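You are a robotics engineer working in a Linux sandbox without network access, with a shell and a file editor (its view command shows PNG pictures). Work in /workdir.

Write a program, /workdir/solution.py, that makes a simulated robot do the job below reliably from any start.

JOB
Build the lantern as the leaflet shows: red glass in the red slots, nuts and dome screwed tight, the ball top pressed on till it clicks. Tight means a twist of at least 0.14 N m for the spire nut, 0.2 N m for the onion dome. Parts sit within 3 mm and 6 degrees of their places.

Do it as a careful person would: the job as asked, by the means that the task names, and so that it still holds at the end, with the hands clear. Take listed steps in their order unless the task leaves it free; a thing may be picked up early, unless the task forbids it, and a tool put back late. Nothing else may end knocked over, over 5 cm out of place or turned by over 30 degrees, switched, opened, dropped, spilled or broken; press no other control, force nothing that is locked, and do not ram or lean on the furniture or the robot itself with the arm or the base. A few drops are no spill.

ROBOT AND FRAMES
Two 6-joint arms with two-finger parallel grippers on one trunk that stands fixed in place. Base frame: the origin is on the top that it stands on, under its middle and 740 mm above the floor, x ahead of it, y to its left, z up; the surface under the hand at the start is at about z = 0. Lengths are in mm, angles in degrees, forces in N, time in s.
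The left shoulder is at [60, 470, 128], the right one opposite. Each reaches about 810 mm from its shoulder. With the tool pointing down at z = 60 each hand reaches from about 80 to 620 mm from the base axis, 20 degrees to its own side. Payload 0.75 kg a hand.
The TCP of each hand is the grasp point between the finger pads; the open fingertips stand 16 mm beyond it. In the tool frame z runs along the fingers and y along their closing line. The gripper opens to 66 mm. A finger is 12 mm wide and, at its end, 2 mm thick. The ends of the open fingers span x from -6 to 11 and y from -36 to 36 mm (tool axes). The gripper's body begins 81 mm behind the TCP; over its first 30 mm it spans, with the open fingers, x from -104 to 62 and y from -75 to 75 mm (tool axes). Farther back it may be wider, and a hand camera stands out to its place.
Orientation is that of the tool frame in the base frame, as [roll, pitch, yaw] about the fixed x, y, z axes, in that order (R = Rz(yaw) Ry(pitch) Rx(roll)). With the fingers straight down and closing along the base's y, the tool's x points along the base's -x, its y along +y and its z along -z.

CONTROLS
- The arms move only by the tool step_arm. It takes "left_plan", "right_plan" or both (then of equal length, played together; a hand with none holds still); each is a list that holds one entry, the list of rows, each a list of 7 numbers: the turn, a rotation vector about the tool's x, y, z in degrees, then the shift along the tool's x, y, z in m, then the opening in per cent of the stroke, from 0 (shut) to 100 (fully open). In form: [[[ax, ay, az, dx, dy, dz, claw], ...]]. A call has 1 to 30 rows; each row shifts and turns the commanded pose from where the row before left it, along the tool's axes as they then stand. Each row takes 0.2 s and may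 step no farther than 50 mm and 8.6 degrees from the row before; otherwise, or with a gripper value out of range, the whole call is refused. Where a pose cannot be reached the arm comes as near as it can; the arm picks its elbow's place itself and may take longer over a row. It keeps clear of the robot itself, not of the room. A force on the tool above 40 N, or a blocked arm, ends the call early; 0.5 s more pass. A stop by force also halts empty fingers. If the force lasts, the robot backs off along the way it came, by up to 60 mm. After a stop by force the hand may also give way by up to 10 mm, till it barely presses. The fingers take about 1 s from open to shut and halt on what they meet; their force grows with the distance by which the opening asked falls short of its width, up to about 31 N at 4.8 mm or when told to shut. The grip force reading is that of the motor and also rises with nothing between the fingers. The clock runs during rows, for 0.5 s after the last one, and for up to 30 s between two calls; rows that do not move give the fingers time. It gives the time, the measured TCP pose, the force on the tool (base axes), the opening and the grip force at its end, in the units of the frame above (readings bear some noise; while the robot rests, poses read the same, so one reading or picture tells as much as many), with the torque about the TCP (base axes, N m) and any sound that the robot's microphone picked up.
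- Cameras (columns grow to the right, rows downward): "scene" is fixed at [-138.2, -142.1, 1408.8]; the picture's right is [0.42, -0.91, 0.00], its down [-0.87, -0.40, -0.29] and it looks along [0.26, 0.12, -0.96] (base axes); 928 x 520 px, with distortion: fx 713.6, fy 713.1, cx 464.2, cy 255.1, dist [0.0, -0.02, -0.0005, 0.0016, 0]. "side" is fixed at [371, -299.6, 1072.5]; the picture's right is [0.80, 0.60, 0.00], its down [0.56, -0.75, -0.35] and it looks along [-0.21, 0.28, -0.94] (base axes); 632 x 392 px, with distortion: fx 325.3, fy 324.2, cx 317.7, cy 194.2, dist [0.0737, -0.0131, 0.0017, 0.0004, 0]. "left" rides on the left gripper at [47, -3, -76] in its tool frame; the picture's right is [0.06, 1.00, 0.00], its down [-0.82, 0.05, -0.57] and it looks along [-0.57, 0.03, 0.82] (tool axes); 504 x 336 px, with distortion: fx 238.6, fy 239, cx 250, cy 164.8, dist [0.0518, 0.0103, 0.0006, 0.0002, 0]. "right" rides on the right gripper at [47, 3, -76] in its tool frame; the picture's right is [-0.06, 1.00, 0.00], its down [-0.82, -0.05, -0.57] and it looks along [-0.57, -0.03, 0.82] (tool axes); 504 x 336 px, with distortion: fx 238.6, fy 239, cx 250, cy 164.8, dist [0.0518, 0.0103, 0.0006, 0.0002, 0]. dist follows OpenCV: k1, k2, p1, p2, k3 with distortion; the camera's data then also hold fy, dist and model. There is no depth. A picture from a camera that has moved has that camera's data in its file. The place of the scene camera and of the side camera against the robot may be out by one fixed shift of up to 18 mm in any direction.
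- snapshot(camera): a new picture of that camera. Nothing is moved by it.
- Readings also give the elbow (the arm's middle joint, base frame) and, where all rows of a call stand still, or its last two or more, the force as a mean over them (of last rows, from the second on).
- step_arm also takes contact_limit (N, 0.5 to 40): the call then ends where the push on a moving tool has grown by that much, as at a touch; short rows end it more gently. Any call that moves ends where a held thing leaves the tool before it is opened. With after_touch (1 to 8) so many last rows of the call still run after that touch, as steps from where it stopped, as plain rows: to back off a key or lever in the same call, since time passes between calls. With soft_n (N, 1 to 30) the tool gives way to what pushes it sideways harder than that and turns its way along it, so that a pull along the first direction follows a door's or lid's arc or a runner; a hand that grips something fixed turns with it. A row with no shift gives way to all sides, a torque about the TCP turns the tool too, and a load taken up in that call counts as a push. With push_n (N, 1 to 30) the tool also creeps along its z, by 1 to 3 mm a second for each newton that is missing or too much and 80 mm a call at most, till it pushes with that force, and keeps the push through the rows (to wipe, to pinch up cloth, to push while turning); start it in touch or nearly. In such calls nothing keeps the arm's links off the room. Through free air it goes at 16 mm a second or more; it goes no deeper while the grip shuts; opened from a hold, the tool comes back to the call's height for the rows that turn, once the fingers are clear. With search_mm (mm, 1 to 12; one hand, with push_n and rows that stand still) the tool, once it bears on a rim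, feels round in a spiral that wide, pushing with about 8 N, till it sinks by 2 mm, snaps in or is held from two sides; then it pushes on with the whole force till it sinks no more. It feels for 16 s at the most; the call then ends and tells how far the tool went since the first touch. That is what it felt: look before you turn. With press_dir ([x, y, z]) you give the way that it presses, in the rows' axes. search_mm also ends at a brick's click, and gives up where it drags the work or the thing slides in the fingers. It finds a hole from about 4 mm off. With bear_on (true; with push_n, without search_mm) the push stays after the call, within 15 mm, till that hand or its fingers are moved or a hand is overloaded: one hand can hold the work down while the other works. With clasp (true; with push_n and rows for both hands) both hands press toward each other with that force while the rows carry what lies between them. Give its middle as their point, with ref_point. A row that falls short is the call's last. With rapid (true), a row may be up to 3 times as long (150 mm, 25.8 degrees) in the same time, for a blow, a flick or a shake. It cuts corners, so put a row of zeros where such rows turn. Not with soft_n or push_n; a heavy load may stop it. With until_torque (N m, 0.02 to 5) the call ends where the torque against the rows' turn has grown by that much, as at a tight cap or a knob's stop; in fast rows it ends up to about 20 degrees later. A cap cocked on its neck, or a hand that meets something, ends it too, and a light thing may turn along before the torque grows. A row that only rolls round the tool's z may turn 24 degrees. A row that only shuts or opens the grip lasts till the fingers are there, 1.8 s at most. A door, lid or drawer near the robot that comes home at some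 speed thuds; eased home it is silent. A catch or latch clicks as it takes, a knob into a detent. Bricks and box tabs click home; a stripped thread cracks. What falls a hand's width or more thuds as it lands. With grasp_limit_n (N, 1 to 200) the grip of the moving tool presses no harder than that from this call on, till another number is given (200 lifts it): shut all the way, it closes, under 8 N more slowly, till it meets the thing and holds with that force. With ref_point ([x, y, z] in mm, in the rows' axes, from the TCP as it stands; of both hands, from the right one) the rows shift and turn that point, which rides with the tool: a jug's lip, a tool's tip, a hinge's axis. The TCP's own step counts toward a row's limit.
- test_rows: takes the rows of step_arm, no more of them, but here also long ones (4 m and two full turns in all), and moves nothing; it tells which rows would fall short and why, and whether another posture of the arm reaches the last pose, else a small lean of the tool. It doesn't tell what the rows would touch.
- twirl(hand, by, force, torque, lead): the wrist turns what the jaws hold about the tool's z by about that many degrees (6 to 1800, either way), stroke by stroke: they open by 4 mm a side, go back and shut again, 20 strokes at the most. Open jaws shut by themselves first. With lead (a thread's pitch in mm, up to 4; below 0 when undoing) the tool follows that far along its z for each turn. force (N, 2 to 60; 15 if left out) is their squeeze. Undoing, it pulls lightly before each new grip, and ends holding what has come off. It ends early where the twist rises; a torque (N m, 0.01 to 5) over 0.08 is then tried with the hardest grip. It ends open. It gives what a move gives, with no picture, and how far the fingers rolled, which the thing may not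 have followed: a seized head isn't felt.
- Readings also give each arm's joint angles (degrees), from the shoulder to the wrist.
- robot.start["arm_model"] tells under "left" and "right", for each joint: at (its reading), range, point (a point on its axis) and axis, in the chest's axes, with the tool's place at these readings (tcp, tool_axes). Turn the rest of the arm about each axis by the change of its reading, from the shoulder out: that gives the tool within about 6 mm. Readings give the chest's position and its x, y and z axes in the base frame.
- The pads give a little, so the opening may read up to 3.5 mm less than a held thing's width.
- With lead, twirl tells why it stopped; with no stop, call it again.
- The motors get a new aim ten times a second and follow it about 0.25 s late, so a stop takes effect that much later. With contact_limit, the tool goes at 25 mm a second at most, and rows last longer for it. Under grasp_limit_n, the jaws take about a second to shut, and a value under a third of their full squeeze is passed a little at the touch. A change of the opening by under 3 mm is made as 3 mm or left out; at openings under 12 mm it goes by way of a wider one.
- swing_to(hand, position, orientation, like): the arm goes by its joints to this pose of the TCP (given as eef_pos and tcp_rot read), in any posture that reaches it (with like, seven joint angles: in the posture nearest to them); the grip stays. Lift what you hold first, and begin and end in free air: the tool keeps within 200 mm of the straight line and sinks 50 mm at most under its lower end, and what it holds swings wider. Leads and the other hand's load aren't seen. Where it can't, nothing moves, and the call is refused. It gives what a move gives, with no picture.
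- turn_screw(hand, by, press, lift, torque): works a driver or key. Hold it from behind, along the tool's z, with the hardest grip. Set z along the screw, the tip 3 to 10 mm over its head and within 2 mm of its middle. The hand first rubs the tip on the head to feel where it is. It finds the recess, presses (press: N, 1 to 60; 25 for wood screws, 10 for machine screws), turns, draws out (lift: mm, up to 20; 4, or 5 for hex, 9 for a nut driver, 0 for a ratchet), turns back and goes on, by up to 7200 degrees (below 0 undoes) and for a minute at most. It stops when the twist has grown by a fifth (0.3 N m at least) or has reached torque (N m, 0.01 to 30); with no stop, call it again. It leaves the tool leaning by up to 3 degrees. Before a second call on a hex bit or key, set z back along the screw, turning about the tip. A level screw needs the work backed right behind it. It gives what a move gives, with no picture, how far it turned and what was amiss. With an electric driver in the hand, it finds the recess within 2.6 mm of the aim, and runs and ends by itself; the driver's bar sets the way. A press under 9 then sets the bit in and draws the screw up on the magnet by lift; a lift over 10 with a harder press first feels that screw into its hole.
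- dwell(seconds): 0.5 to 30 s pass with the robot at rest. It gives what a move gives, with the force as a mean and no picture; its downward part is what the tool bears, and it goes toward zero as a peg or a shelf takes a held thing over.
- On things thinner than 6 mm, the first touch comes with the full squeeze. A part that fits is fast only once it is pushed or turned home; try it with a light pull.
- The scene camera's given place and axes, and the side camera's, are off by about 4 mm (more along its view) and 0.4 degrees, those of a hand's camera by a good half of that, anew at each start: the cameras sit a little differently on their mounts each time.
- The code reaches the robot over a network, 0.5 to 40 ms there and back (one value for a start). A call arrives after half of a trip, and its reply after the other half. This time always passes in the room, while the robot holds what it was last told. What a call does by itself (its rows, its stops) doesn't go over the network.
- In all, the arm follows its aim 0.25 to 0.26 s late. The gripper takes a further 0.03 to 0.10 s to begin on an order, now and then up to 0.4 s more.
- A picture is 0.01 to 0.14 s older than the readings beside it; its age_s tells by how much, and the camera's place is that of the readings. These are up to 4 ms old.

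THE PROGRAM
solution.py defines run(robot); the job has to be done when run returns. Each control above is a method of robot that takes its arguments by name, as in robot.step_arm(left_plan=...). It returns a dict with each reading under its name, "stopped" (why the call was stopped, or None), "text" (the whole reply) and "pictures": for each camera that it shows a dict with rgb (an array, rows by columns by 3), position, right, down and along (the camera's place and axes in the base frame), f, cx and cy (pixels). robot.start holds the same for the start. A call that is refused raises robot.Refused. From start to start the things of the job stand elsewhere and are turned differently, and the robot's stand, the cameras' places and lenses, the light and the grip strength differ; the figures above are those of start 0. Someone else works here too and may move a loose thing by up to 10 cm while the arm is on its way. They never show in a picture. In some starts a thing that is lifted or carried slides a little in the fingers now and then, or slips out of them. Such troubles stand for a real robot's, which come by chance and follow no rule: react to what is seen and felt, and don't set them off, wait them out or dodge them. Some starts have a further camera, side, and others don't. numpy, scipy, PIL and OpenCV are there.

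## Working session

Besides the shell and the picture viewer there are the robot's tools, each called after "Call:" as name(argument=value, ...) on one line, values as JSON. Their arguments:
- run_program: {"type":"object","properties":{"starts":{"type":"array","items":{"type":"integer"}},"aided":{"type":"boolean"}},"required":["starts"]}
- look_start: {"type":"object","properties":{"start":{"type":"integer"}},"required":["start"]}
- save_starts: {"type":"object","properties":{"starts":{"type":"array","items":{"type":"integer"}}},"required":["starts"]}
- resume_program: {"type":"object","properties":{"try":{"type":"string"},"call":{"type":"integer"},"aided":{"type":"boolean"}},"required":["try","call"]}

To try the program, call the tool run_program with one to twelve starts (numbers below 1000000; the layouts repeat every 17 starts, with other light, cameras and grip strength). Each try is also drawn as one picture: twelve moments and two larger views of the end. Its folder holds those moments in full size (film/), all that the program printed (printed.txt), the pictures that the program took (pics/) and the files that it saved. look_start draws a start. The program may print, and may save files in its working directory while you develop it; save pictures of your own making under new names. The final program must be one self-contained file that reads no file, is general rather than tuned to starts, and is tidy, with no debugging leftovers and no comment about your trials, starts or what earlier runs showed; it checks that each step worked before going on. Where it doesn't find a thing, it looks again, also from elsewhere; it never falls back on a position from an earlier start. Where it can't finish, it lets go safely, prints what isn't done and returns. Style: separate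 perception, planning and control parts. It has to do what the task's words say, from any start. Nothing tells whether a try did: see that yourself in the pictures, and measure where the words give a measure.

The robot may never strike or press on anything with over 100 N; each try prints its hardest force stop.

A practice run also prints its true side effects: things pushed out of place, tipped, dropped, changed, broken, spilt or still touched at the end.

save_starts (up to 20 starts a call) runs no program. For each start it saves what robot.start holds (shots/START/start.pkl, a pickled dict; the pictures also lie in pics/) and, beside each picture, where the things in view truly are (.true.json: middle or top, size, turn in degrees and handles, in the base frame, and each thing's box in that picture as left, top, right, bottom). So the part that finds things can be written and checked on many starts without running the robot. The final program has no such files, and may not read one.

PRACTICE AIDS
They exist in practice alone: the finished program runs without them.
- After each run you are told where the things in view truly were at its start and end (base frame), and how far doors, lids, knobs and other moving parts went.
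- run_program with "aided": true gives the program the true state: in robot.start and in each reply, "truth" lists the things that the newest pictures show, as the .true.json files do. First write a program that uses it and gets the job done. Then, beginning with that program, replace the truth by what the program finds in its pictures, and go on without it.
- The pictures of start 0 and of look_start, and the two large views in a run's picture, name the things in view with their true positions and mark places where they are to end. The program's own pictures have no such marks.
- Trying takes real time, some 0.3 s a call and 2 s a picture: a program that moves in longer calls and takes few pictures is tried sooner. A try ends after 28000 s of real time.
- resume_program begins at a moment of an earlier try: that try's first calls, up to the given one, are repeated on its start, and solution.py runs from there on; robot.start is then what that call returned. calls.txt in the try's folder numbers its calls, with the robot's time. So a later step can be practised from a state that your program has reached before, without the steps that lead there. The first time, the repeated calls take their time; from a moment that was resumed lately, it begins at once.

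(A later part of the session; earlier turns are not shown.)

```bash
cd /workdir && cat dev/trace.py dev/state.py dev/xc.py dev/lib.py dev/mont.py dev/fake.py dev/build.py dev/names.py; ls runs | tail -30; df -h /workdir | tail -1; free -m
```

```text
# ---- development tracing ----
import pickle, time as _time
np.set_printoptions(linewidth=220,suppress=True,precision=2)
_T={'t':0,'n':0,'pic':0,'robot':None,'log':[]}
def _fmt(a):
    if isinstance(a,(float,np.floating)): return f'{a:.2f}'
    return str(a).replace('np.float64','').replace('np.float32','')
def trace(*a): print(f"[{_T['n']} {_T['t']:.0f}s]",*map(_fmt,a),flush=True)
def _draw(world,view,items,name):
    pic=view.picture; s=2
    im=cv2.resize((255*(pic.rgb[...,::-1]/255)**.8).astype(np.uint8),None,fx=s,fy=s,interpolation=cv2.INTER_CUBIC)
    for sh,T,others,col in items:
        for p in Outline(pic,sh,T,others).pixels: cv2.circle(im,tuple(((p+.5)*s*16-8).astype(int)),10,col,-1,cv2.LINE_AA,4)
    cv2.imwrite(name,im,[cv2.IMWRITE_JPEG_QUALITY,85])
def trace_fit(world,view,thing,fit,which=()):
    E=world.relative(thing,view.hand.camera,view); n=getattr(view,'n',0)
    if fit is None: trace('fit',n,thing.kind.name,None)
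    else: trace('fit',n,thing.kind.name,'match',fit.match,'n',fit.count,'cost',fit.cost,'d',to_twist(inverse(E)@fit.T),*(['LOOSE'] if which and not which[0] else []))
    o=world.in_view(view,[thing])
    _draw(world,view,[(thing.kind.shape,E,o,(255,0,255))]+([(thing.kind.shape,fit.T,o,(0,255,0))] if fit else []),f"f{n:04d}_{thing.kind.name.replace(' ','_')}.jpg")
def _truth(kind,p):
    key={'socket':'socket','candle':'short candle','column':'lantern column','panel':' panel','roof':'roof','nut':'nut','dome':'onion','ball':'ball','base':'lantern base','column rack':'column board','panel rack':'panel rack','leaflet':'leaflet'}[kind.name]
    ts=[t for t in _T.get('truth',[]) if key in t['name']]
    if not ts: return ''
    t=min(ts,key=lambda t:np.linalg.norm(np.array(t['centre'])-p)); return f"TRUE {t['name']} {t['centre']} yaw {t['yaw']} tilt {t['tilt']} z {t['foot_top_z']}"
def trace_survey(job):
    W=job.world
    for t in W.things:
        if t.parent is None: p=carry(W.pose(t),t.kind.shape.centre); trace('FOUND',t.kind.name,t.lost,p,heading(W.pose(t)[:,0]),W.pose(t)[2,2])
    for h in W.hands.values(): trace(h.side,W.x[h.index],W.x[h.camera.index])
    trace('walls',W.far_wall,W.right_wall,'reds',job.red_slots,[W.things.index(p) for p in job.red_panels]); save_state(job.lookout,'found')
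def trace_done(job,part):
    W=job.world; p=carry(W.pose(part),part.kind.shape.centre); n=sum(t.fitted for t in W.things)
    trace('DONE',n,part.kind.name,p,_truth(part.kind,p)); save_state(job.lookout,f'done{n}')
def trace_trouble(job,part,failure):
    W=job.world; p=carry(W.pose(part),part.kind.shape.centre)
    import traceback; trace('TROUBLE',failure,p,[f.name for f in traceback.extract_tb(failure.__traceback__)][2:],_truth(part.kind,p)); save_state(job.lookout,f"trouble{_T['n']}")
_jinit=Job.__init__
def _jinit2(self,robot): _jinit(self,robot); _T['job']=self
Job.__init__=_jinit2
_init=Lookout.__init__
def _init2(self,robot): _init(self,robot); _T['L']=self
Lookout.__init__=_init2
_travel=Arm.travel
def _travel2(self,T,*a,**k):
    try: return _travel(self,T,*a,**k)
    except Failure as e:
        save_state(_T['L'],f"noway{_T['n']}",T=T,side=self.side); raise
Arm.travel=_travel2
_view=Arm.view
def _view2(self):
    v=_view(self); v.n=_T['n']; return v
Arm.view=_view2
class _Spy:
    def __init__(s,r): s._r=r; s.start=r.start; s.Refused=r.Refused
    def __getattr__(s,name):
        f=getattr(s._r,name)
        def g(**k):
            o=f(**k); _T['n']+=1; _T['t']=o.get('t',_T['t']); _T['last']=o
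            if name!='snapshot': _T['log'].append((_T['n'],name,k,{a:b for a,b in o.items() if a not in('pictures','truth')}))
            if 'truth' in o: _T['truth']=o['truth']
            odd=[l for l in o['text'].split('\n') if l.split(':')[0] not in _KEYS and 'mean force' not in l and 'joints allow' not in l and 'stops so far' not in l] if name!='snapshot' else []
            if odd: trace('REPLY',name,' | '.join(odd))
            return o
        return g
_KEYS={'t','chest position','chest axes'}|{h+'_'+k for h in('left','right') for k in('eef_pos','tcp_rot','force','wrist_torque','gripper_width','grip_force','joint angles','elbow')}
_run=run
def run(robot):
    t0=_time.time()
    try: _run(_Spy(robot))
    except Exception:
        import traceback; print(''.join(traceback.format_exc().splitlines(True)[-12:]))
    finally:
        if 'L' in _T: save_state(_T['L'],'end')
        pickle.dump(_T['log'],open('log.pkl','wb')); trace('real',_time.time()-t0,'cpu',_time.process_time())


def save_state(L,name,**extra):
    W=L.world; nodes=[None]+list(W.hands.values())+W.things
    d=dict(x=W.x,P=W.P,things=[(t.kind.name,nodes.index(t.parent),t.rest,t.lost) for t in W.things],places=[t.place and (t.place.rest,t.place.entry,t.place.aside,t.place.stop) for t in W.things],walls=(W.far_wall,W.right_wall),
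           qs=[(h.q,h.width) for h in W.hands.values()],cams=[h.camera.rest for h in W.hands.values()],kin=[h.kinematics.__dict__ for h in W.hands.values()],arms=[(a.command,a.opening,a.trim) for a in L.arms],extra=extra,n=_T['n'],fitted=[t.fitted for t in W.things])
    if 'job' in _T: d['reds']=(_T['job'].red_slots,[W.things.index(p) for p in _T['job'].red_panels])
    pickle.dump(d,open(f'state_{name}.pkl','wb')); trace('CHECKPOINT',name,'call',_T['n'])
def load_state(robot,path):
    d=pickle.load(open(path,'rb')); s=int(path.split('start')[1].split('/')[0].split('_')[0])
    L=Lookout.__new__(Lookout); W=L.world=World(pickle.load(open(f'/workdir/shots/{s%17}/start.pkl','rb')))
    kinds={k.name:k for k in globals().values() if isinstance(k,Kind)}
    for t in d['things']: W.add(kinds[t[0]])
    nodes=[None]+list(W.hands.values())+W.things
    for t,(_,p,r,l) in zip(W.things,d['things']): t.parent,t.rest,t.lost=nodes[p],r,l
    for t,p in zip(W.things,d.get('places',[])): t.place=p and Place(t.parent,*p)
    for t,f in zip(W.things,d.get('fitted',[])): t.fitted=f
    W.x,W.P=d['x'],d['P']; W.far_wall,W.right_wall=d['walls']
    for h,c,k in zip(W.hands.values(),d['cams'],d['kin']):
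        h.camera.rest=c; h.kinematics.__dict__.update(k)
        if robot and 'left_eef_pos' in robot.start: h.read(robot.start)
    if not robot:
        for h,(q,w) in zip(W.hands.values(),d.get('qs',[])): h.q,h.width=q,w
    L.arms=[Arm(robot,W,s) for s in('left','right')]
    for a,(c,o,t) in zip(L.arms,d['arms']): a.command,a.opening,a.trim=c,o,t
    if robot and 'left_eef_pos' not in robot.start: L.arms[0].note(robot.dwell(seconds=0.5))
    for a in L.arms: a.relax()
    _T['n']=d['n']; _T['L']=L
    return L,d['extra']
def load_job(robot,path):
    L,ex=load_state(robot,path); d=pickle.load(open(path,'rb')); W=L.world
    J=Job.__new__(Job); J.lookout,J.world=L,W; J.handler=Handler(L); J.fastener=Fastener(J.handler); J.base,J.leaflet=W.things[:2]; J.racks=W.things[2:4]
    J.red_slots,J.red_panels=d['reds'][0],[W.things[i] for i in d['reds'][1]]; _T['job']=J
    return J


import glob
def resume(robot,name):
    for f in sorted(glob.glob(f'/workdir/runs/*/state_{name}.pkl'))[::-1]:
        d=pickle.load(open(f,'rb'))
        if all(np.linalg.norm(c[:3,3]-robot.start[s+'_eef_pos'])<30 for (c,_,_),s in zip(d['arms'],('left','right'))): print('resume',f); return load_state(robot,f)
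def slot(base,k): return Place(base,slot_place(k),SLOT_TOP-PLATE_TOP,polar(12,60*k+30))
def fetch(H,part,goal,stations):
    W=H.world
    for k in range(4):
        try:
            move=plan_route(W,part,goal,stations())
            if move.hand is None: raise Failure('no plan')
            trace('move',part.kind.name,move.hand.side,move.cost,'tilt',-np.arcsin(move.grip[2,0])/RAD,'direct',move.place is goal,(W.pose(move.place.host)@move.seat)[:3,3])
            arm=H.take(part,move)
            if move.place is goal: return arm,move
            H.put(arm,part,move)
        except Missing as e:
            trace(e); H.arm_of(move.hand).rise(40); p=W.pose(part)[:3,3]; part.lost=True; H.lookout.find([part],[p])
def tr(name,near=None):
    ts=[t for t in _T.get('truth',[]) if name in t['name']]
    key='centre' if ts and 'centre' in ts[0] else 'middle'
    ts.sort(key=lambda t:-t[key][2])
    return (ts[0][key],ts[0].get('yaw')) if ts else None
import glob,os,pickle,json,time,sys
def trace(*a): print(*a)
def trace_fit(*a): pass
for f in sorted(glob.glob('/workdir/src/[a-y]_*.py')): exec(compile(open(f).read(),f,'exec'))
from mont import mont
np.set_printoptions(linewidth=200,suppress=True,precision=2)
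def campose(d):
    u,_,v=np.linalg.svd(np.array([d['right'],d['down'],d['along']]).T); return pose(d['position'],u@v)
def loadpic(f):
    d=json.load(open(f[:-4]+'.json')); d['rgb']=cv2.imread(f)[...,::-1].copy(); return d
def draw(pic,items,s=2,crop=None,others=[],gamma=1,sp=3):
    im=cv2.resize((255*(pic.rgb[...,::-1]/255)**gamma).astype(np.uint8),None,fx=s,fy=s,interpolation=cv2.INTER_CUBIC)
    for i,(sh,T) in enumerate(items):
        o=Outline(pic,sh,T,others+items[:i]+items[i+1:],sp)
        for p,t in zip(o.pixels,o.on_table): cv2.circle(im,tuple(((p+.5)*s*16-8).astype(int)),10 if s<4 else 16,(0,255,0) if t else (255,0,255),-1,cv2.LINE_AA,4)
    if crop is not None:
        x0,y0,x1,y1=[max(0,int(c*s)) for c in crop]; im=im[y0:y1,x0:x1]
    return im
def tune(make,x0,views,steps,rounds=3,cov=np.diag([2,2,2,.7,.7,.7])**2):
    """views: list of [pic,T,others]; coordinate search on sharp edge score."""
    x=dict(x0)
    def score(x,update=False):
        sh=make(**x); t=0
        for v in views:
            f=refine(v[0],sh,v[1],cov if len(v)<4 else v[3],v[2],np.zeros(6))
            if f is None: continue
            t+=f.match
            if update: v[1]=f.T
        return t/len(views)
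    for r in range(rounds):
        score(x,True)
        for k,st in steps.items():
            st=st/(1.4**r); ds=np.array([-1,0,1.])*st; sc=[score({**x,k:x[k]+d}) for d in ds]
            a,b,_=np.polyfit(ds,sc,2); x[k]=round(x[k]+(np.clip(-b/2/a,-st,st) if a<0 else ds[np.argmax(sc)]),2)
        print({k:float(v) for k,v in x.items()},round(score(x,True),3),flush=True)
    return x
def mkview(W,e):
    h=W.hands[e['h']]; h.read(e['o']); return View(h,e['pic'])
def calib(s,run='004'):
    st=pickle.load(open(f'/workdir/shots/{s}/start.pkl','rb')); W=World(st)
    L=pickle.load(open(f'/workdir/runs/{run}_start{s}/log.pkl','rb'))
    t=[t for t in json.load(open(f'/workdir/shots/{s}/pics/000_scene.true.json'))['things'] if 'base' in t['name']][0]
    B=W.add(BASE); W.put(B,None,planar(*t['centre'][:2],t['yaw']+60),[3,3,.5,0.05,0.05,2]); V=[]
    for e in L:
        if e['kind']=='pic' and e['h'] in W.hands:
            v=mkview(W,e); V.append(v)
            if e['tag']=='base':
                f=W.fit(v,B); W.absorb(v,B,f); v.cost=f.cost
    return W,V
def load_run(run):
    """World with calibrated errors and all views of a try."""
    s=int(run.split('start')[1]); D=f'/workdir/runs/{run}'
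    st=pickle.load(open(f'/workdir/shots/{s%17}/start.pkl','rb'))
    for h in('left','right'): st['pictures'][h]=loadpic(f'{D}/pics/000_{h}.png')
    W=World(st); base=W.add(BASE); x,P,rest=pickle.load(open(D+'/w.pkl','rb')); n=len(W.x); W.x=x[:n].copy(); W.P=P[:n,:n].copy(); base.rest=rest; base.lost=False
    V=[]
    for f in sorted(glob.glob(D+'/pics/*.png')):
        h=f[:-4].split('_')[-1]
        if h in W.hands and '/000_' not in f: v=View(W.hands[h],loadpic(f)); v.width=66; v.n=f.split('/')[-1][:3]; V.append(v)
    return W,base,V
def topview(a): return np.ascontiguousarray((np.clip(a,0,1)*255).astype(np.uint8).transpose(1,0,*range(2,a.ndim))[::-1,::-1])
def joint_log(run,state=None):
    """per hand: list of (n, t, q_cmd rows, q_read, width, options)"""
    s=int(run.split('start')[1].split('_')[0]); st=pickle.load(open(f'/workdir/shots/{s%17}/start.pkl','rb')); W=World(st)
    L=pickle.load(open(f'/workdir/runs/{run}/log.pkl','rb')); out={'left':[],'right':[]}; cmd={}
    if state: cmd=dict(zip(('left','right'),[a[0] for a in pickle.load(open('/workdir/runs/'+state,'rb'))['arms']]))
    for n,name,k,o in L:
        for h,H in W.hands.items():
            if name=='swing_to' and k['hand']==h: cmd[h]=pose(k['position'],Rotation.from_euler('xyz',k['orientation'],degrees=True).as_matrix())
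            if name=='step_arm' and h+'_plan' in k and h in cmd:
                qs=[H.kinematics.joints(cmd[h])]
                for r in k[h+'_plan'][0]:
                    cmd[h]=cmd[h]@from_twist(np.r_[np.array(r[3:6])*1000,r[:3]]); qs.append(H.kinematics.joints(cmd[h]))
                H.read(o)
                if not o['stopped'] and all(q is not None for q in qs): out[h].append((n,o['t'],np.array(qs),H.q.copy(),H.width,o))
    return out,W
_T={'n':0}
exec(open('/workdir/dev/state.py').read())
def load_views(W,run,ns=None):
    D=f'/workdir/runs/{run}'; V={}
    log={n:o for n,_,_,o in pickle.load(open(D+'/log.pkl','rb'))}
    calls=[int(l.split()[0]) for l in open(D+'/calls.txt') if 'snapshot' in l]
    files=sorted([f for f in glob.glob(D+'/pics/*.png') if '/000_' not in f],key=lambda f:int(f.split('/')[-1].split('_')[0]))
    for n,f in zip(calls[::-1],files[::-1]):
        h=f[:-4].split('_')[-1]
        if h in W.hands and (ns is None or n in ns):
            v=View(W.hands[h],loadpic(f)); v.n=n; v.width=log[max(k for k in log if k<=n)][h+'_gripper_width']; V[n]=v
    return V
def crop_at(W,v,t,r=28,s=7,shape=None,T=None,dots=True):
    T=W.relative(t,v.hand.camera,v) if T is None else T; sh=shape or t.kind.shape; c=v.picture.project(carry(T,sh.centre)[None])[0]
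    return draw(v.picture,[(sh,T)] if dots else [],s,(c[0]-r,c[1]-r,c[0]+r,c[1]+r),gamma=.8)
import sys,cv2,numpy as np
def mont(ims,cols,scale=1.0,out='/tmp/a.png'):
    ims=[np.dstack([i]*3) if i.ndim==2 else i for i in ims]
    ims=[cv2.resize(i,None,fx=scale,fy=scale,interpolation=cv2.INTER_CUBIC if scale>1 else cv2.INTER_AREA) for i in ims]
    h=max(i.shape[0] for i in ims);w=max(i.shape[1] for i in ims)
    rows=-(-len(ims)//cols)
    M=np.zeros((rows*h,cols*w,3),np.uint8)
    for k,i in enumerate(ims):
        M[k//cols*h:k//cols*h+i.shape[0],k%cols*w:k%cols*w+i.shape[1]]=i
    cv2.imwrite(out,M)
if __name__=='__main__':
    ims=[]
    for f in sys.argv[3:]:
        i=cv2.imread(f); cv2.putText(i,f.split('/')[-1][:-4],(3,12),0,0.4,(0,255,0),1); ims.append(i)
    mont(ims,int(sys.argv[1]),float(sys.argv[2]))
"""Kinematic stand-in for the robot, to catch plain bugs before a real try."""
import sys,pickle,os
os.makedirs('/tmp/fake',exist_ok=True); os.chdir('/tmp/fake')
exec(open('/workdir/solution.py').read())
class R:
    class Refused(Exception): pass
    def __init__(s,n):
        s.start=pickle.load(open(f'/workdir/shots/{n}/start.pkl','rb')); s.o={k:v for k,v in s.start.items() if k!='pictures'}; s.o['text']='t: 0'; s.o['stopped']=None
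        s.T={h:pose(s.o[h+'_eef_pos'],Rotation.from_euler('xyz',s.o[h+'_tcp_rot'],degrees=True).as_matrix()) for h in('left','right')}
        s.cam={h:inverse(s.T[h])@camera_pose(s.start['pictures'][h]) for h in s.T}
    def rep(s):
        for h,T in s.T.items(): s.o[h+'_eef_pos']=T[:3,3].tolist(); s.o[h+'_tcp_rot']=Rotation.from_matrix(T[:3,:3]).as_euler('xyz',degrees=True).tolist()
        return dict(s.o)
    def swing_to(s,hand,position,orientation,**k): s.o['t']+=.7; return s.rep()
    def step_arm(s,**k):
        for h in s.T:
            for r in k.get(h+'_plan',[[]])[0]:
                assert np.linalg.norm(r[:3])<=8.6 and np.linalg.norm(r[3:6])<=.05
                s.T[h]=s.T[h]@from_twist(np.r_[np.array(r[3:6])*1000,r[:3]]); s.o['t']+=.2; s.o[h+'_gripper_width']=r[6]*.66
        s.o['t']+=.5; return s.rep()
    def snapshot(s,camera):
        d=dict(s.start['pictures'][camera]); T=s.T[camera]@s.cam[camera]; d.update(position=T[:3,3],right=T[:3,0],down=T[:3,1],along=T[:3,2]); print(camera,s.T[camera][:3,3],s.o['t'])
        return dict(text='',pictures={camera:d})
run(R(int(sys.argv[1])))
import glob,sys
files=sorted(glob.glob('/workdir/src/[a-y]_*.py'))+[sys.argv[1] if len(sys.argv)>1 else '/workdir/src/z_job.py']
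for extra in sys.argv[2:]: files.append(extra)
open('/workdir/solution.py','w').write('\n'.join(open(f).read().rstrip('\n')+'\n' for f in files))
"""Undefined names and over-long lines in solution.py"""
import ast,builtins,symtable,sys
src=open('/workdir/solution.py').read(); top=symtable.symtable(src,'s','exec')
g={s.get_name() for s in top.get_symbols() if s.is_assigned() or s.is_imported() or s.is_namespace()}|set(dir(builtins))
used=set()
def walk(t):
    for s in t.get_symbols():
        if s.is_global() and s.is_referenced():
            used.add(s.get_name())
            if s.get_name() not in g: print('undefined',s.get_name(),t.get_name())
    for c in t.get_children(): walk(c)
walk(top)
print('unused',sorted(g-used-set(dir(builtins))))
tree=ast.parse(src); attrs={n.attr for n in ast.walk(tree) if isinstance(n,ast.Attribute)}
defs={f.name for c in ast.walk(tree) if isinstance(c,ast.ClassDef) for f in c.body if isinstance(f,ast.FunctionDef)}
print('unused methods',sorted(d for d in defs-attrs if not d.startswith('__')))
004_start4
005_start0
005_start2
006_start0
006_start2
007_start0
007_start2
007_start5
008_start5
009_start5
010_start5
011_start5
012_start5
013_start5
014_start5
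015_start5
016_start5
017_start5
018_start17
018_start18
018_start19
018_start20
018_start21
018_start22
018_start23
018_start24
018_start25
018_start26
018_start27
018_start28
/dev/vda        252G  3.9G   78G   5% /
               total        used        free      shared  buff/cache   available
Mem:            3984         339        3598          13         269        3645
Swap:              0           0           0
```

```bash
cd /workdir && grep -n -E "DONE|TROUBLE|move|Trouble|stopped|FOUND|REPLY" runs/018_start24/printed.txt | cut -c1-230 | head -90
```

```text
2:Trouble: the right arm has no clear way.
87:[95 234s] FOUND base False [266.53 -10.39  63.35] 74.52 1.00
88:[95 234s] FOUND leaflet False [565.   0. 135.] -2.00 1.00
89:[95 234s] FOUND column rack False [207.09 334.6   16.  ] 92.79 1.00
90:[95 234s] FOUND panel rack False [391.12 303.38  11.1 ] 84.14 1.00
91:[95 234s] FOUND roof False [ 146.81 -307.93   13.97] 71.78 1.00
92:[95 234s] FOUND socket False [ 393.53 -279.49   13.55] -0.09 1.00
93:[95 234s] FOUND candle False [138.98  43.14  23.54] -3.32 1.00
94:[95 234s] FOUND dome False [ 315.42 -201.61   27.75] 0.32 1.00
95:[95 234s] FOUND ball False [ 530.52 -252.     10.96] -0.00 1.00
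96:[95 234s] FOUND nut False [ 394.73 -138.9    13.55] 0.01 1.00
97:[95 234s] FOUND nut False [ 440.89 -122.21    9.36] -0.37 -0.00
98:[95 234s] FOUND nut False [421.93 -39.51   8.99] -173.45 -0.00
103:[95 234s] move socket right 3.70 tilt -10.00 direct True [266.44 -10.36  16.55]
128:[120 272s] DONE 1 socket [266.53 -10.32  30.65] TRUE candle socket [264.0, -9.0, 30.0] yaw -150.0 tilt 0 z [16.0, 44.0]
130:[120 272s] move candle right 0.91 tilt 0.00 direct True [266.43 -10.32  27.49]
151:[140 300s] DONE 2 candle [265.73 -10.93  51.62] TRUE short candle [264.0, -9.0, 57.0] yaw 34.0 tilt 0 z [28.0, 85.0]
153:[140 300s] move column left 2.79 tilt 28.00 direct True [309.67 -54.84  16.25]
183:[168 341s] DONE 3 column [309.64 -54.5   63.77] TRUE lantern column [309.0, -53.0, 64.0] yaw -90.0 tilt 0 z [16.0, 112.0]
185:[168 341s] move column left 1.65 tilt 20.00 direct True [249.27 -69.83  16.38]
210:[190 372s] DONE 4 column [249.21 -70.22  63.93] TRUE lantern column [248.0, -70.0, 64.0] yaw -107.0 tilt 0 z [16.0, 112.0]
212:[190 372s] move column left 1.23 tilt 10.00 direct True [326.51   5.39  16.22]
239:[214 405s] DONE 5 column [326.2    5.32  62.98] TRUE lantern column [324.0, 7.0, 64.0] yaw -90.0 tilt 0 z [16.0, 112.0]
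241:[214 405s] move column left 1.23 tilt 10.00 direct True [205.76 -25.68  16.53]
270:[240 442s] DONE 6 column [206.17 -26.04  64.63] TRUE lantern column [204.0, -26.0, 64.0] yaw -120.0 tilt 0 z [16.0, 112.0]
272:[240 442s] move column left 0.98 tilt 0.00 direct True [282.57  49.91  16.38]
298:[263 475s] DONE 7 column [282.88  48.76  62.67] TRUE lantern column [280.0, 50.0, 64.0] yaw -120.0 tilt 0 z [16.0, 112.0]
300:[263 475s] move column left 1.19 tilt 0.00 direct True [222.3   34.26  16.53]
330:[290 512s] DONE 8 column [222.29  33.24  62.4 ] TRUE lantern column [220.0, 34.0, 64.0] yaw -105.0 tilt 0 z [16.0, 112.0]
332:[290 512s] move panel left 1.36 tilt 10.00 direct True [317.61 -24.58  16.26]
361:[314 542s] DONE 9 panel [314.48 -23.38  62.77] TRUE red glass panel [319.0, -22.0, 63.0] yaw -105.0 tilt 3 z [16.0, 110.0]
363:[314 542s] move panel left 0.94 tilt 10.00 direct True [227.46 -47.81  16.46]
396:[342 577s] DONE 10 panel [226.6  -47.18  62.79] TRUE red glass panel [226.0, -47.0, 63.0] yaw -45.0 tilt 0 z [16.0, 110.0]
398:[342 577s] move panel left 0.96 tilt 0.00 direct True [251.98  41.92  16.45]
427:[366 606s] DONE 11 panel [251.1   43.01  62.15] TRUE red glass panel [249.0, 44.0, 63.0] yaw 15.0 tilt 2 z [16.0, 110.0]
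429:[366 606s] move panel left 0.90 tilt 0.00 direct False [213.59   4.01  16.5 ]
509:[435 680s] move panel right 1.52 tilt 0.00 direct True [279.28 -62.26  16.27]
538:[460 719s] DONE 12 panel [277.08 -58.63  62.05] TRUE pierced brass panel [277.0, -59.0, 63.0] yaw -165.0 tilt 3 z [16.0, 110.0]
540:[460 719s] move panel left 1.26 tilt 0.00 direct True [304.44  27.6   16.25]
570:Trouble: the panel is not where it was put.
571:[486 755s] TROUBLE the panel is not where it was put [304.76  27.45  62.51] ['check_placed'] TRUE pierced brass panel [300.0, 27.0, 63.0] yaw -45.0 tilt 3 z [16.0, 110.0]
575:[491 761s] DONE 13 panel [300.18  23.01  65.43] TRUE pierced brass panel [300.0, 27.0, 63.0] yaw -45.0 tilt 3 z [16.0, 110.0]
577:[491 761s] move panel left 1.18 tilt 0.00 direct True [214.3    3.83  16.49]
652:[556 834s] DONE 14 panel [216.5    5.57  61.88] TRUE pierced brass panel [214.0, 6.0, 63.0] yaw -105.0 tilt 2 z [16.0, 110.0]
654:[556 834s] move nut right 3.93 tilt 52.00 direct False [140.   115.     1.98]
678:[581 878s] move roof right 2.15 tilt -20.00 direct True [266.2  -10.07 112.4 ]
702:[604 912s] DONE 15 roof [266.14  -9.28 126.62] TRUE lantern roof [264.0, -8.0, 126.0] yaw 15.0 tilt 0 z [112.0, 140.0]
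704:[604 912s] move nut left 3.34 tilt 0.00 direct True [283.07  49.87 116.43]
783:[708 1069s] DONE 16 nut [281.9   50.09 129.58] 
786:[708 1069s] move nut right 2.64 tilt 0.00 direct True [309.66 -53.82 116.17]
888:Trouble: the nut is not on the lantern.
889:[798 1179s] TROUBLE the nut is not on the lantern [306.3  -57.56 134.87] ['fasten', 'screw', 'regrip', 'measure'] 
896:Trouble: the right arm has no clear way.
941:Trouble: the right arm has no clear way.
983:Trouble: the right arm has no clear way.
```

```bash
cd /workdir && sed -n 429,510p runs/018_start24/printed.txt | cut -c1-200
```

```text
[366 606s] move panel left 0.90 tilt 0.00 direct False [213.59   4.01  16.5 ]
[368 610s] fit 368 panel rack match 0.77 n 466 cost 2.19 d [ 0.24 -0.27  0.33 -0.06 -0.01  0.  ]
[368 610s] fit 368 panel match 0.83 n 103 cost 3.72 d [-1.64  0.69  0.05  2.96 -0.07  0.15]
[369 612s] settle 18 [-1.28 -0.52  1.01  0.05 -0.21  0.02] [0. 0. 0. 0. 0. 0.]
[370 613s] settle 8 [ 0.22 -0.02 -0.36 -0.11 -0.08 -0.02] [ 0.89  0.36 -0.5  -0.01  0.06 -0.01]
[371 613s] fit 371 panel rack match 0.79 n 437 cost 1.96 d [0.25 0.17 0.37 0.   0.   0.02]
[371 613s] fit 371 panel match 0.91 n 137 cost 0.50 d [-0.03  0.51  0.08 -0.    0.08  0.06]
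[372 614s] settle 4 [ 0.4   0.43  0.08 -0.08 -0.01 -0.1 ] [ 0.89  0.36 -0.5  -0.01  0.06 -0.01]
[373 615s] settle 0.50 [ 0.67  0.21  0.47 -0.08 -0.01 -0.02] [ 0.61  0.07 -0.55  0.01  0.07  0.05]
[374 617s] gripped panel 1.60 25.20
[375 618s] lifted 1.60 [393.35 327.01  43.97]
[377 624s] settle 8 [-0.03  2.08 -0.67  0.34  0.17 -0.17] [0. 0. 0. 0. 0. 0.]
[378 625s] settle 4 [ 0.82 -1.16  0.3  -0.27 -0.06  0.2 ] [ 0.02 -1.46  0.33 -0.1  -0.05  0.1 ]
[379 625s] fit 379 base match 0.72 n 303 cost 0.82 d [ 0.24 -0.17  0.11  0.01 -0.    0.01]
[379 625s] fit 379 panel match 0.75 n 112 cost 8.90 d [ 3.9   1.36 -0.19  1.04 -2.48 -0.01]
[379 625s] held 0.75 1.60 [ 3.87  1.38 -0.17  1.   -2.48 -0.01] spread 1.30
[380 626s] settle 2 [-0.07  0.25 -4.2   0.44  0.    0.08] [ 0.02 -1.46  0.33 -0.1  -0.05  0.1 ]
[381 627s] settle 22.00 [-4.54 -0.71  0.2  -0.15  0.26 -0.31] [ 0.02 -1.46  0.33 -0.1  -0.05  0.1 ]
[382 627s] fit 382 base match 0.69 n 247 cost 0.33 d [0.15 0.07 0.   0.02 0.   0.03]
[382 627s] fit 382 panel match 0.81 n 78 cost 13.80 d [-0.69  1.17 -0.49  1.14  0.24 -0.08] LOOSE
[382 627s] held 0.81 1.70 [ 3.21  2.71 -0.67  2.06 -2.24 -0.06] spread 2.39
[383 629s] settle 18.50 [ 1.12 -0.19 -0.83  0.11  0.04 -0.  ] [ 0.02 -1.46  0.33 -0.1  -0.05  0.1 ]
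[384 630s] settle 15.50 [ 0.84 -0.54  0.68  0.08 -0.05 -0.01] [-0.76 -1.33  0.75 -0.14 -0.06  0.1 ]
[385 631s] settle 13.00 [-0.6  -0.02 -0.42  0.08 -0.04 -0.03] [-1.35 -0.95  0.41 -0.16 -0.05  0.11]
[386 632s] sink 4.00 reached 11.89 [-0.77 -3.9   7.89 -1.24 -0.58 -0.05] [3.9, -11.0, 19.3]
[387 633s] sink 0.00 reached 11.84 [-0.48 -4.4  11.84 -1.49 -0.71 -0.06] [3.3, -9.0, 21.2]
[389 635s] settle 22.00 [-1.29 -1.09  0.83 -0.34 -0.03  0.  ] [0. 0. 0. 0. 0. 0.]
[390 635s] fit 390 base match 0.75 n 242 cost 0.14 d [ 0.07  0.05 -0.08  0.01 -0.01 -0.01]
[390 635s] fit 390 panel match 0.76 n 72 cost 6.91 d [ 5.48  0.09  1.24 -0.15 -3.51  0.19]
[390 635s] held 0.76 1.60 [ 8.69  2.66  0.74  1.96 -5.74  0.04] spread 2.05
[391 636s] settle 18.50 [-0.94  0.42 -4.36  0.51  0.19  0.04] [0. 0. 0. 0. 0. 0.]
[392 637s] settle 15.50 [-0.04  1.09 -1.36  0.42  0.21  0.04] [ 0.66 -0.3   2.18 -0.15 -0.06 -0.02]
[393 638s] settle 13.00 [ 0.49 -0.44  0.59 -0.05  0.04  0.04] [ 0.69 -1.06  2.86 -0.28 -0.12 -0.04]
[394 639s] settle 12.60 [ 0.49 -0.34  0.99 -0.05  0.04  0.04] [ 0.35 -0.75  2.57 -0.27 -0.13 -0.07]
[395 640s] sink 4.00 reached 12.50 [ 0.85 -3.49  8.5  -1.06 -0.17  0.15] [3.1, -10.5, 16.7]
[396 641s] sink 0.00 reached 12.46 [ 0.96 -4.16 12.46 -1.49 -0.25  0.15] [3.8, -8.0, 19.6]
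[398 643s] settle 22.00 [ 1.66 -1.55  2.76 -0.33 -0.19  0.21] [0. 0. 0. 0. 0. 0.]
[399 643s] fit 399 base match 0.74 n 240 cost 0.72 d [ 0.18  0.19  0.05  0.02 -0.01  0.02]
[399 643s] fit 399 panel match 0.67 n 74 cost 8.65 d [ 4.37 -0.13  0.96 -0.25 -3.04  0.1 ]
[399 643s] held 0.67 1.60 [13.03  2.45  2.02  1.76 -8.76  0.07] spread 1.95
[400 644s] settle 18.50 [-0.34  1.45 -4.1   0.94  0.01  0.1 ] [0. 0. 0. 0. 0. 0.]
[401 645s] settle 15.50 [-0.63  1.03 -0.91  0.31  0.3   0.07] [ 0.24 -1.01  2.05 -0.28 -0.   -0.06]
[402 646s] settle 13.00 [ 0.48 -0.01  0.64  0.03  0.07  0.2 ] [ 0.68 -1.74  2.5  -0.38 -0.09 -0.11]
[403 648s] sink 4.00 reached 13.04 [ 1.41 -2.4   9.04 -0.87 -0.17  0.24] [3.8, -5.9, 17.6]
[404 648s] sink 0.00 reached 12.99 [ 1.96 -3.22 12.99 -1.22 -0.28  0.26] [1.7, -2.7, 20.6]
[406 650s] settle 22.00 [ 0.33 -0.13 -1.21 -0.2  -0.07 -0.06] [0. 0. 0. 0. 0. 0.]
[407 650s] fit 407 base match 0.74 n 230 cost 0.40 d [ 0.12  0.04  0.07  0.03 -0.    0.03]
[407 650s] fit 407 panel match 0.67 n 77 cost 12.57 d [-1.48  0.72  1.65  0.23  0.53 -0.11]
[407 650s] held 0.67 1.60 [11.47  2.85  3.22  1.98 -8.2   0.01] spread 1.93
[408 652s] settle 18.50 [-0.53 -1.38  1.85 -0.67 -0.02 -0.33] [0. 0. 0. 0. 0. 0.]
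[409 653s] settle 15.50 [-0.88 -1.01  2.55 -0.49 -0.07 -0.14] [ 0.37  0.97 -0.93  0.2   0.01  0.2 ]
[410 654s] settle 13.00 [-0.83 -1.4   1.87 -0.62 -0.13  0.05] [ 0.99  1.67 -2.2   0.35  0.03  0.28]
[411 654s] settle 12.60 [-0.63 -1.4   2.17 -0.62 -0.13  0.05] [ 1.57  2.65 -3.14  0.54  0.07  0.25]
[412 655s] settle 12.20 [ 0.01 -0.98  2.36 -0.61 -0.14 -0.15] [ 2.01  3.63 -4.22  0.72  0.11  0.22]
[413 656s] settle 11.80 [ 0.58 -0.6   2.58 -0.55 -0.26  0.06] [ 2.    4.31 -5.4   0.91  0.15  0.31]
[414 657s] settle 11.40 [ 0.68 -0.6   2.98 -0.55 -0.26  0.06] [ 1.6   4.73 -6.69  1.07  0.23  0.27]
[415 659s] sink 4.00 reached 14.13 [ 2.2  -1.76 10.13 -0.99 -0.34  0.08] [2.2, -6.4, 25.1]
[416 660s] sink 0.00 reached 13.59 [ 3.26 -3.24 13.59 -1.36 -0.53  0.21] [2.9, -7.2, 29.1]
[418 662s] settle 22.00 [ 2.4  -0.22  1.31 -0.49 -0.38  0.02] [0. 0. 0. 0. 0. 0.]
[419 662s] fit 419 base match 0.78 n 221 cost 0.73 d [ 0.05 -0.21  0.16  0.02 -0.01  0.  ]
[419 662s] fit 419 panel match 0.62 n 80 cost 6.08 d [-1.9   0.52  0.97  0.18  1.09 -0.09]
[419 662s] held 0.62 1.60 [ 9.51  3.15  3.82  2.16 -7.11 -0.03] spread 1.91
[420 663s] settle 18.50 [ 0.96 -1.25  2.72 -0.49 -0.32 -0.23] [0. 0. 0. 0. 0. 0.]
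[421 664s] settle 15.50 [ 0.01 -0.94  0.72 -0.5  -0.31 -0.05] [-0.67  0.88 -1.36  0.15  0.1   0.14]
[422 665s] settle 13.00 [-1.75 -0.18  0.38 -0.35 -0.15 -0.08] [-0.68  1.53 -1.72  0.3   0.19  0.17]
[423 666s] settle 12.60 [-2.13  0.03 -1.57 -0.01 -0.04 -0.  ] [ 0.54  1.66 -1.91  0.4   0.24  0.21]
[424 667s] settle 12.20 [-0.9  -0.31 -0.94  0.36  0.16  0.09] [ 2.03  1.63 -1.12  0.41  0.25  0.21]
[425 668s] settle 11.80 [-0.71 -0.36 -0.87  0.25  0.39 -0.13] [ 2.67  1.85 -0.65  0.3   0.2   0.16]
[426 669s] settle 11.40 [-0.75 -0.2  -1.17  0.15  0.42 -0.04] [ 3.16  2.1  -0.22  0.22  0.08  0.24]
[427 670s] sink 4.00 reached 4.08 [-0.28 -0.51  0.08 -0.13  0.2   0.05] [-0.6, -6.4, 5.8]
[428 671s] sink -4.00 reached 2.35 [ 0.47 -1.22  6.35 -0.53 -0.09  0.07] [1.3, -8.7, 17.7]
[429 674s] rocked 1.50 2.15
[430 674s] sink -4.00 reached 2.15 [ 0.48 -0.72  6.15 -0.53 -0.09  0.07] [-3.1, 1.7, 10.4]
[431 677s] rocked 3.00 2.23
[432 677s] fit 432 base match 0.73 n 182 cost 2.03 d [-0.32  0.    0.21  0.05 -0.01 -0.09]
[432 677s] fit 432 panel match 0.78 n 52 cost 6.39 d [ 7.31 -0.29 -0.03  0.21 -4.41  0.15] LOOSE
[432 677s] held 0.78 1.80 [ 16.77   3.18   4.65   2.29 -11.52   0.04] spread 3.45
[435 680s] fit 435 base match 0.74 n 251 cost 0.34 d [ 0.01 -0.11  0.04  0.04 -0.    0.  ]
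[435 680s] fit 435 panel match 0.87 n 73 cost 2.52 d [ 0.81 -0.91 -1.12 -0.25  0.48 -0.1 ]
[435 680s] placed panel 0.87 [ 0.73 -0.85 -1.08 -0.24  0.47 -0.08]
[435 680s] move panel right 1.52 tilt 0.00 direct True [279.28 -62.26  16.27]
[438 690s] fit 438 base match 0.58 n 314 cost 0.75 d [ 0.15 -0.07 -0.07  0.05 -0.03  0.03]
```

```bash
cd /workdir && sed -n 786,896p runs/018_start24/printed.txt | cut -c1-200
```

```text
[708 1069s] move nut right 2.64 tilt 0.00 direct True [309.66 -53.82 116.17]
[711 1078s] fit 711 nut match 0.32 n 69 cost 4.99 d [-0.37 -1.6  -0.1  -0.21  0.16  0.04]
[712 1080s] settle 18 [-0.78  1.23  0.41  0.44 -0.16  0.43] [0. 0. 0. 0. 0. 0.]
[713 1081s] settle 8 [ 0.04 -0.4   0.74 -0.3  -0.05  0.11] [ 0.55 -0.86 -0.2  -0.13  0.05 -0.26]
[714 1081s] fit 714 nut match 0.33 n 90 cost 1.81 d [ 0.66 -0.4  -0.19 -0.34  0.16  0.11]
[715 1083s] settle 4 [ 0.47 -0.13  0.06 -0.04 -0.14 -0.01] [ 0.55 -0.86 -0.2  -0.13  0.05 -0.26]
[716 1084s] settle 0.50 [ 0.39 -0.14  0.95  0.03 -0.21  0.08] [ 0.22 -0.77 -0.24 -0.12  0.09 -0.25]
[717 1085s] gripped nut 18.20 24.70
[718 1087s] lifted 18.20 [ 395.89 -140.82   33.33]
[720 1091s] settle 21.60 [-0.14  1.64  0.44  0.32  0.15  0.09] [0. 0. 0. 0. 0. 0.]
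[721 1091s] fit 721 base match 0.55 n 135 cost 2.91 d [-0.17 -0.48 -0.2   0.01  0.   -0.11]
[721 1091s] fit 721 roof match 0.53 n 263 cost 4.56 d [-0.09  0.28 -0.41 -0.15  0.07  0.01]
[721 1091s] fit 721 nut match 0.24 n 73 cost 3.68 d [-0.16  0.1  -1.75 -0.83  0.91  0.  ]
[721 1091s] held 0.00 18.20 [0. 0. 0. 0. 0. 0.] spread 0.75
[722 1093s] settle 18.10 [-0.61  1.74 -0.74  0.32  0.15  0.17] [0. 0. 0. 0. 0. 0.]
[723 1094s] settle 15.10 [-0.22  1.34  2.06  0.32  0.15  0.17] [ 0.43 -1.22  0.37 -0.1  -0.05 -0.1 ]
[724 1095s] settle 12.60 [ 0.69 -1.52 -0.64 -0.28 -0.1  -0.26] [ 0.58 -2.15 -0.66 -0.19 -0.09 -0.2 ]
[725 1096s] settle 12.20 [ 0.61 -0.2  -0.75  0.08 -0.07 -0.06] [ 0.1  -1.09 -0.34 -0.11 -0.06 -0.05]
[726 1097s] settle 11.80 [ 0.51 -0.2  -0.35  0.08 -0.07 -0.06] [-0.32 -0.95  0.04 -0.13 -0.04 -0.01]
[727 1098s] sink 3.60 reached 10.78 [-0.3  -0.21  7.18  0.68 -0.63 -0.09] [6.0, 9.1, 17.7]
[728 1100s] sink -0.40 reached 10.66 [-0.23  0.   11.06  1.03 -0.83 -0.11] [5.1, 7.2, 19.9]
[730 1102s] settle 21.60 [-0.96  1.18  1.65  0.35  0.01 -0.12] [0. 0. 0. 0. 0. 0.]
[731 1102s] fit 731 base match 0.56 n 122 cost 1.69 d [ 0.13 -0.36 -0.1   0.02  0.02 -0.07]
[731 1102s] fit 731 roof match 0.54 n 266 cost 2.28 d [-0.11  0.09 -0.14 -0.13  0.05  0.06]
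[731 1102s] fit 731 nut match 0.25 n 74 cost 4.41 d [-0.12  0.1  -1.81 -1.11  1.25 -0.  ]
[731 1102s] held 0.00 18.20 [0. 0. 0. 0. 0. 0.] spread 0.75
[732 1104s] settle 18.10 [-0.91  1.58  0.74  0.35  0.01 -0.09] [0. 0. 0. 0. 0. 0.]
[733 1105s] settle 15.10 [-0.17  0.22 -0.25  0.26  0.06 -0.11] [ 0.64 -1.1  -0.37 -0.1  -0.    0.06]
[734 1106s] settle 12.60 [ 0.59 -0.88 -0.34  0.04  0.07 -0.11] [ 0.76 -1.26 -0.24 -0.18 -0.02  0.12]
[735 1107s] settle 12.20 [ 0.6  -0.83 -0.64 -0.09  0.03  0.18] [ 0.35 -0.65 -0.07 -0.2  -0.04  0.19]
[736 1108s] settle 11.80 [ 0.16 -0.7  -0.75 -0.28 -0.1   0.18] [-0.07 -0.07  0.25 -0.17 -0.05  0.08]
[737 1109s] settle 11.40 [ 0.46  0.14 -0.25 -0.15 -0.06 -0.22] [-0.18  0.42  0.62 -0.09 -0.02 -0.03]
[738 1110s] sink 3.60 reached 8.20 [ 1.5   2.17  4.6   0.37 -0.35 -0.24] [6.1, 10.2, 14.6]
[739 1112s] sink -0.40 reached 7.96 [ 1.59  2.31  8.36  0.81 -0.6  -0.26] [7.5, 11.1, 18.7]
[741 1114s] settle 21.60 [-0.82  0.85 -2.65 -0.01 -0.02  0.11] [0. 0. 0. 0. 0. 0.]
[742 1114s] fit 742 base match 0.52 n 149 cost 0.41 d [-1.29  0.33 -0.03  0.01  0.   -1.35] LOOSE
[742 1114s] fit 742 roof match 0.57 n 257 cost 3.54 d [ 0.48 -0.05 -0.13 -0.1   0.09  0.05]
[742 1114s] fit 742 nut match 0.24 n 77 cost 1.90 d [-0.32 -0.03 -1.26 -0.31  0.34 -0.  ]
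[742 1114s] held 0.00 18.20 [0. 0. 0. 0. 0. 0.] spread 0.76
[743 1116s] settle 18.10 [-1.01 -0.32 -2.   -0.3   0.34  0.02] [0. 0. 0. 0. 0. 0.]
[744 1117s] settle 15.10 [-0.42  0.67 -0.53  0.05  0.14  0.  ] [ 0.7   0.23  1.    0.09 -0.1  -0.01]
[745 1118s] settle 12.60 [-0.32  0.67  1.97  0.05  0.14  0.  ] [ 1.   -0.24  1.27  0.07 -0.14 -0.01]
[746 1119s] settle 12.20 [ 0.09 -0.52 -0.24 -0.14  0.01 -0.01] [ 1.22 -0.71  0.28  0.06 -0.18 -0.01]
[747 1120s] sink 3.60 reached 10.80 [-0.06 -0.37  7.2   0.64 -0.44  0.06] [4.1, 8.3, 13.9]
[748 1121s] sink -0.40 reached 10.78 [ 0.1  -0.19 11.18  0.9  -0.59  0.05] [1.6, 6.9, 19.7]
[750 1124s] settle 21.60 [ 0.11 -0.11  1.75  0.08  0.   -0.07] [0. 0. 0. 0. 0. 0.]
[751 1124s] fit 751 base match 0.58 n 117 cost 0.52 d [ 0.13  0.15  0.11 -0.    0.01  0.03]
[751 1124s] fit 751 roof match 0.54 n 263 cost 1.43 d [ 0.13 -0.12 -0.04 -0.09  0.02  0.04]
[751 1124s] fit 751 nut match 0.29 n 72 cost 5.01 d [-0.11  0.35 -2.11 -0.31  0.24  0.  ]
[751 1124s] held 0.00 18.20 [0. 0. 0. 0. 0. 0.] spread 0.75
[752 1125s] settle 18.10 [-0.04 -0.32  1.54 -0.    0.05 -0.12] [0. 0. 0. 0. 0. 0.]
[753 1126s] settle 15.10 [ 0.1   0.06  0.02  0.03 -0.09 -0.14] [ 0.03  0.22 -0.77  0.   -0.02  0.07]
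[754 1127s] settle 12.60 [-0.12 -0.18 -0.27 -0.06 -0.04 -0.15] [-0.04  0.18 -0.78 -0.01  0.01  0.16]
[755 1129s] sink 3.60 reached 8.48 [ 1.32  0.82  4.88  0.42 -0.42  0.02] [6.6, 10.6, 17.7]
[756 1130s] sink -0.40 reached 8.36 [ 1.25  0.86  8.76  0.82 -0.53  0.21] [4.6, 9.5, 19.3]
[758 1132s] settle 21.60 [ 1.03 -0.39 -1.95 -0.08  0.11  0.18] [0. 0. 0. 0. 0. 0.]
[759 1132s] fit 759 base match 0.50 n 142 cost 5.87 d [-0.65 -0.11 -0.06  0.02  0.02 -0.2 ]
[759 1132s] fit 759 roof match 0.58 n 259 cost 8.94 d [ 0.51  0.31 -0.3  -0.09  0.07 -0.28]
[759 1132s] fit 759 nut match 0.27 n 73 cost 0.85 d [-0.4  -0.25 -0.69 -0.07  0.23  0.  ]
[759 1132s] held 0.00 18.00 [0. 0. 0. 0. 0. 0.] spread 0.75
[760 1134s] settle 18.10 [ 0.47  0.07 -3.22 -0.22  0.28 -0.14] [0. 0. 0. 0. 0. 0.]
[761 1135s] settle 15.10 [ 0.39  0.   -0.33 -0.14  0.23 -0.14] [-0.33 -0.05  1.61  0.07 -0.09  0.08]
[762 1136s] settle 12.60 [0.34 0.08 0.35 0.13 0.08 0.04] [-0.61 -0.05  1.78  0.11 -0.15  0.17]
[763 1138s] sink 3.60 reached 11.87 [-0.05 -0.02  8.27  0.79 -0.55 -0.09] [6.4, 9.5, 13.1]
[764 1139s] sink -0.40 reached 11.83 [ 0.11  0.27 12.23  1.13 -0.98  0.08] [5.2, 6.6, 18.8]
[766 1141s] settle 21.60 [-0.58  0.8   0.02  0.34 -0.15  0.06] [0. 0. 0. 0. 0. 0.]
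[767 1141s] fit 767 base match 0.56 n 132 cost 6.00 d [-0.59  0.33  0.03 -0.02  0.01 -0.22]
[767 1141s] fit 767 roof match 0.58 n 265 cost 3.86 d [ 0.44  0.25  0.   -0.07  0.05 -0.06]
[767 1141s] fit 767 nut match 0.24 n 73 cost 2.08 d [-0.41 -0.05 -1.15 -0.53  0.71  0.  ]
[767 1141s] held 0.00 18.00 [0. 0. 0. 0. 0. 0.] spread 0.74
[768 1143s] settle 18.10 [-0.33  0.41 -1.65  0.04  0.13  0.06] [0. 0. 0. 0. 0. 0.]
[769 1144s] settle 15.10 [ 0.08  0.42 -0.26  0.12  0.08 -0.05] [ 0.23 -0.28  0.83 -0.01 -0.04 -0.03]
[770 1145s] settle 12.60 [ 0.11 -0.65 -0.94 -0.05  0.18 -0.06] [ 0.18 -0.58  0.96 -0.05 -0.06 -0.01]
[771 1146s] settle 12.20 [ 1.19 -1.23 -0.66 -0.2  -0.07 -0.06] [ 0.1  -0.12  1.43 -0.04 -0.12  0.03]
[772 1147s] settle 11.80 [-0.16 -0.1  -0.27 -0.12 -0.13 -0.07] [-0.73  0.74  1.76  0.02 -0.1   0.07]
[773 1148s] sink 3.60 reached 8.77 [ 1.09  1.91  5.17  0.62 -0.45 -0.19] [7.7, 9.9, 15.1]
[774 1150s] sink -0.40 reached 8.45 [ 1.04  1.89  8.85  0.87 -0.61 -0.2 ] [5.2, 9.3, 19.8]
[776 1152s] settle 21.60 [ 2.2   1.23  0.08  0.63 -0.23 -0.24] [0. 0. 0. 0. 0. 0.]
[777 1152s] fit 777 base match 0.49 n 116 cost 2.29 d [-0.39 -0.06 -0.04  0.01  0.03 -0.12]
[777 1152s] fit 777 roof match 0.58 n 269 cost 3.24 d [ 0.33  0.31  0.08 -0.05  0.04 -0.1 ]
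[777 1152s] fit 777 nut match 0.22 n 76 cost 7.44 d [-1.1  -0.17 -1.69 -0.72  1.19  0.  ]
[777 1152s] held 0.00 18.00 [0. 0. 0. 0. 0. 0.] spread 0.74
[778 1154s] settle 18.10 [-0.96 -0.07 -3.05 -0.06  0.18 -0.01] [0. 0. 0. 0. 0. 0.]
[779 1155s] settle 15.10 [-1.04  0.25 -2.16  0.03  0.12 -0.02] [ 0.67  0.05  1.53  0.02 -0.05  0.  ]
[780 1156s] settle 12.60 [-0.87 -0.73  0.45 -0.2   0.14 -0.01] [ 1.4  -0.12  2.6   0.01 -0.09  0.01]
[781 1157s] settle 12.20 [-0.11 -0.24  0.53 -0.16  0.   -0.02] [ 2.01  0.39  2.38  0.07 -0.13  0.02]
[782 1158s] sink 3.60 reached 12.24 [ 1.72  1.94  8.64  0.78 -0.56 -0.05] [5.6, 9.7, 18.8]
[783 1160s] sink -0.40 reached 11.91 [ 2.75  3.02 12.31  1.07 -0.85 -0.06] [6.2, 8.4, 19.3]
[785 1162s] settle 21.60 [-0.48  0.78 -2.56 -0.02  0.04 -0.  ] [0. 0. 0. 0. 0. 0.]
[786 1162s] fit 786 base match 0.54 n 133 cost 2.41 d [-0.16  0.15  0.18  0.    0.03 -0.19]
[786 1162s] fit 786 roof match 0.58 n 257 cost 2.13 d [ 0.11 -0.06  0.01 -0.06  0.04 -0.19]
[786 1162s] fit 786 nut match 0.34 n 80 cost 20.79 d [ -1.7   -1.7  -16.99   5.44  -5.33  -0.  ] LOOSE
[786 1162s] held 0.34 18.00 [ -1.68  -1.68 -16.88   5.44  -5.33  -0.  ] spread 1.11
[787 1164s] settle 18.10 [-0.47 -0.23  0.39  0.27  0.11  0.17] [0. 0. 0. 0. 0. 0.]
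[788 1165s] settle 15.10 [-0.36 -0.43 -1.56 -0.05  0.18 -0.12] [ 0.33  0.16 -0.19 -0.08 -0.03 -0.1 ]
[789 1166s] settle 12.60 [-0.12  0.41 -0.18  0.03  0.12 -0.23] [ 0.58  0.46  0.59 -0.07 -0.09 -0.03]
[790 1168s] sink 3.60 reached 5.33 [ 0.3  -0.44  1.73 -0.15  0.01 -0.23] [3.7, 6.1, 5.7]
[791 1169s] sink 1.20 reached 3.62 [ 0.91 -0.07  2.42  0.27 -0.25 -0.25] [-7.4, -14.8, -4.4]
[795 1174s] run [-0.01  0.03 -0.04  0.01] 18.00
[798 1179s] fit 798 base match 0.80 n 114 cost 0.08 d [-0.11  0.57  0.03 -0.    0.    0.52] LOOSE
[798 1179s] fit 798 roof match 0.60 n 248 cost 8.39 d [-0.63 -0.44 -0.3   0.07 -0.12 -0.72]
[798 1179s] fit 798 nut match 0.21 n 84 cost 11.58 d [ 1.62  0.78 -5.03 -0.75 -0.17  0.05]
Trouble: the nut is not on the lantern.
[798 1179s] TROUBLE the nut is not on the lantern [306.3  -57.56 134.87] ['fasten', 'screw', 'regrip', 'measure'] 
[798 1179s] CHECKPOINT trouble798 call 798
[803 1187s] fit 801 nut match 0.19 n 56 cost 12.18 d [ 3.11  2.92 -2.28  1.23 -0.9   0.03]
[803 1187s] fit 803 nut match 0.15 n 45 cost 26.83 d [ 3.81  3.82 -6.82 -1.11  0.81  0.06]
[809 1198s] spot 0.30 [271.3   72.44  13.5 ]
[814 1215s] identify [271.3   72.44  13.5 ] [('nut', (0.1), 1), ('nut', (0.0), 0)]
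[833 1244s] CHECKPOINT noway833 call 833
Trouble: the right arm has no clear way.
```

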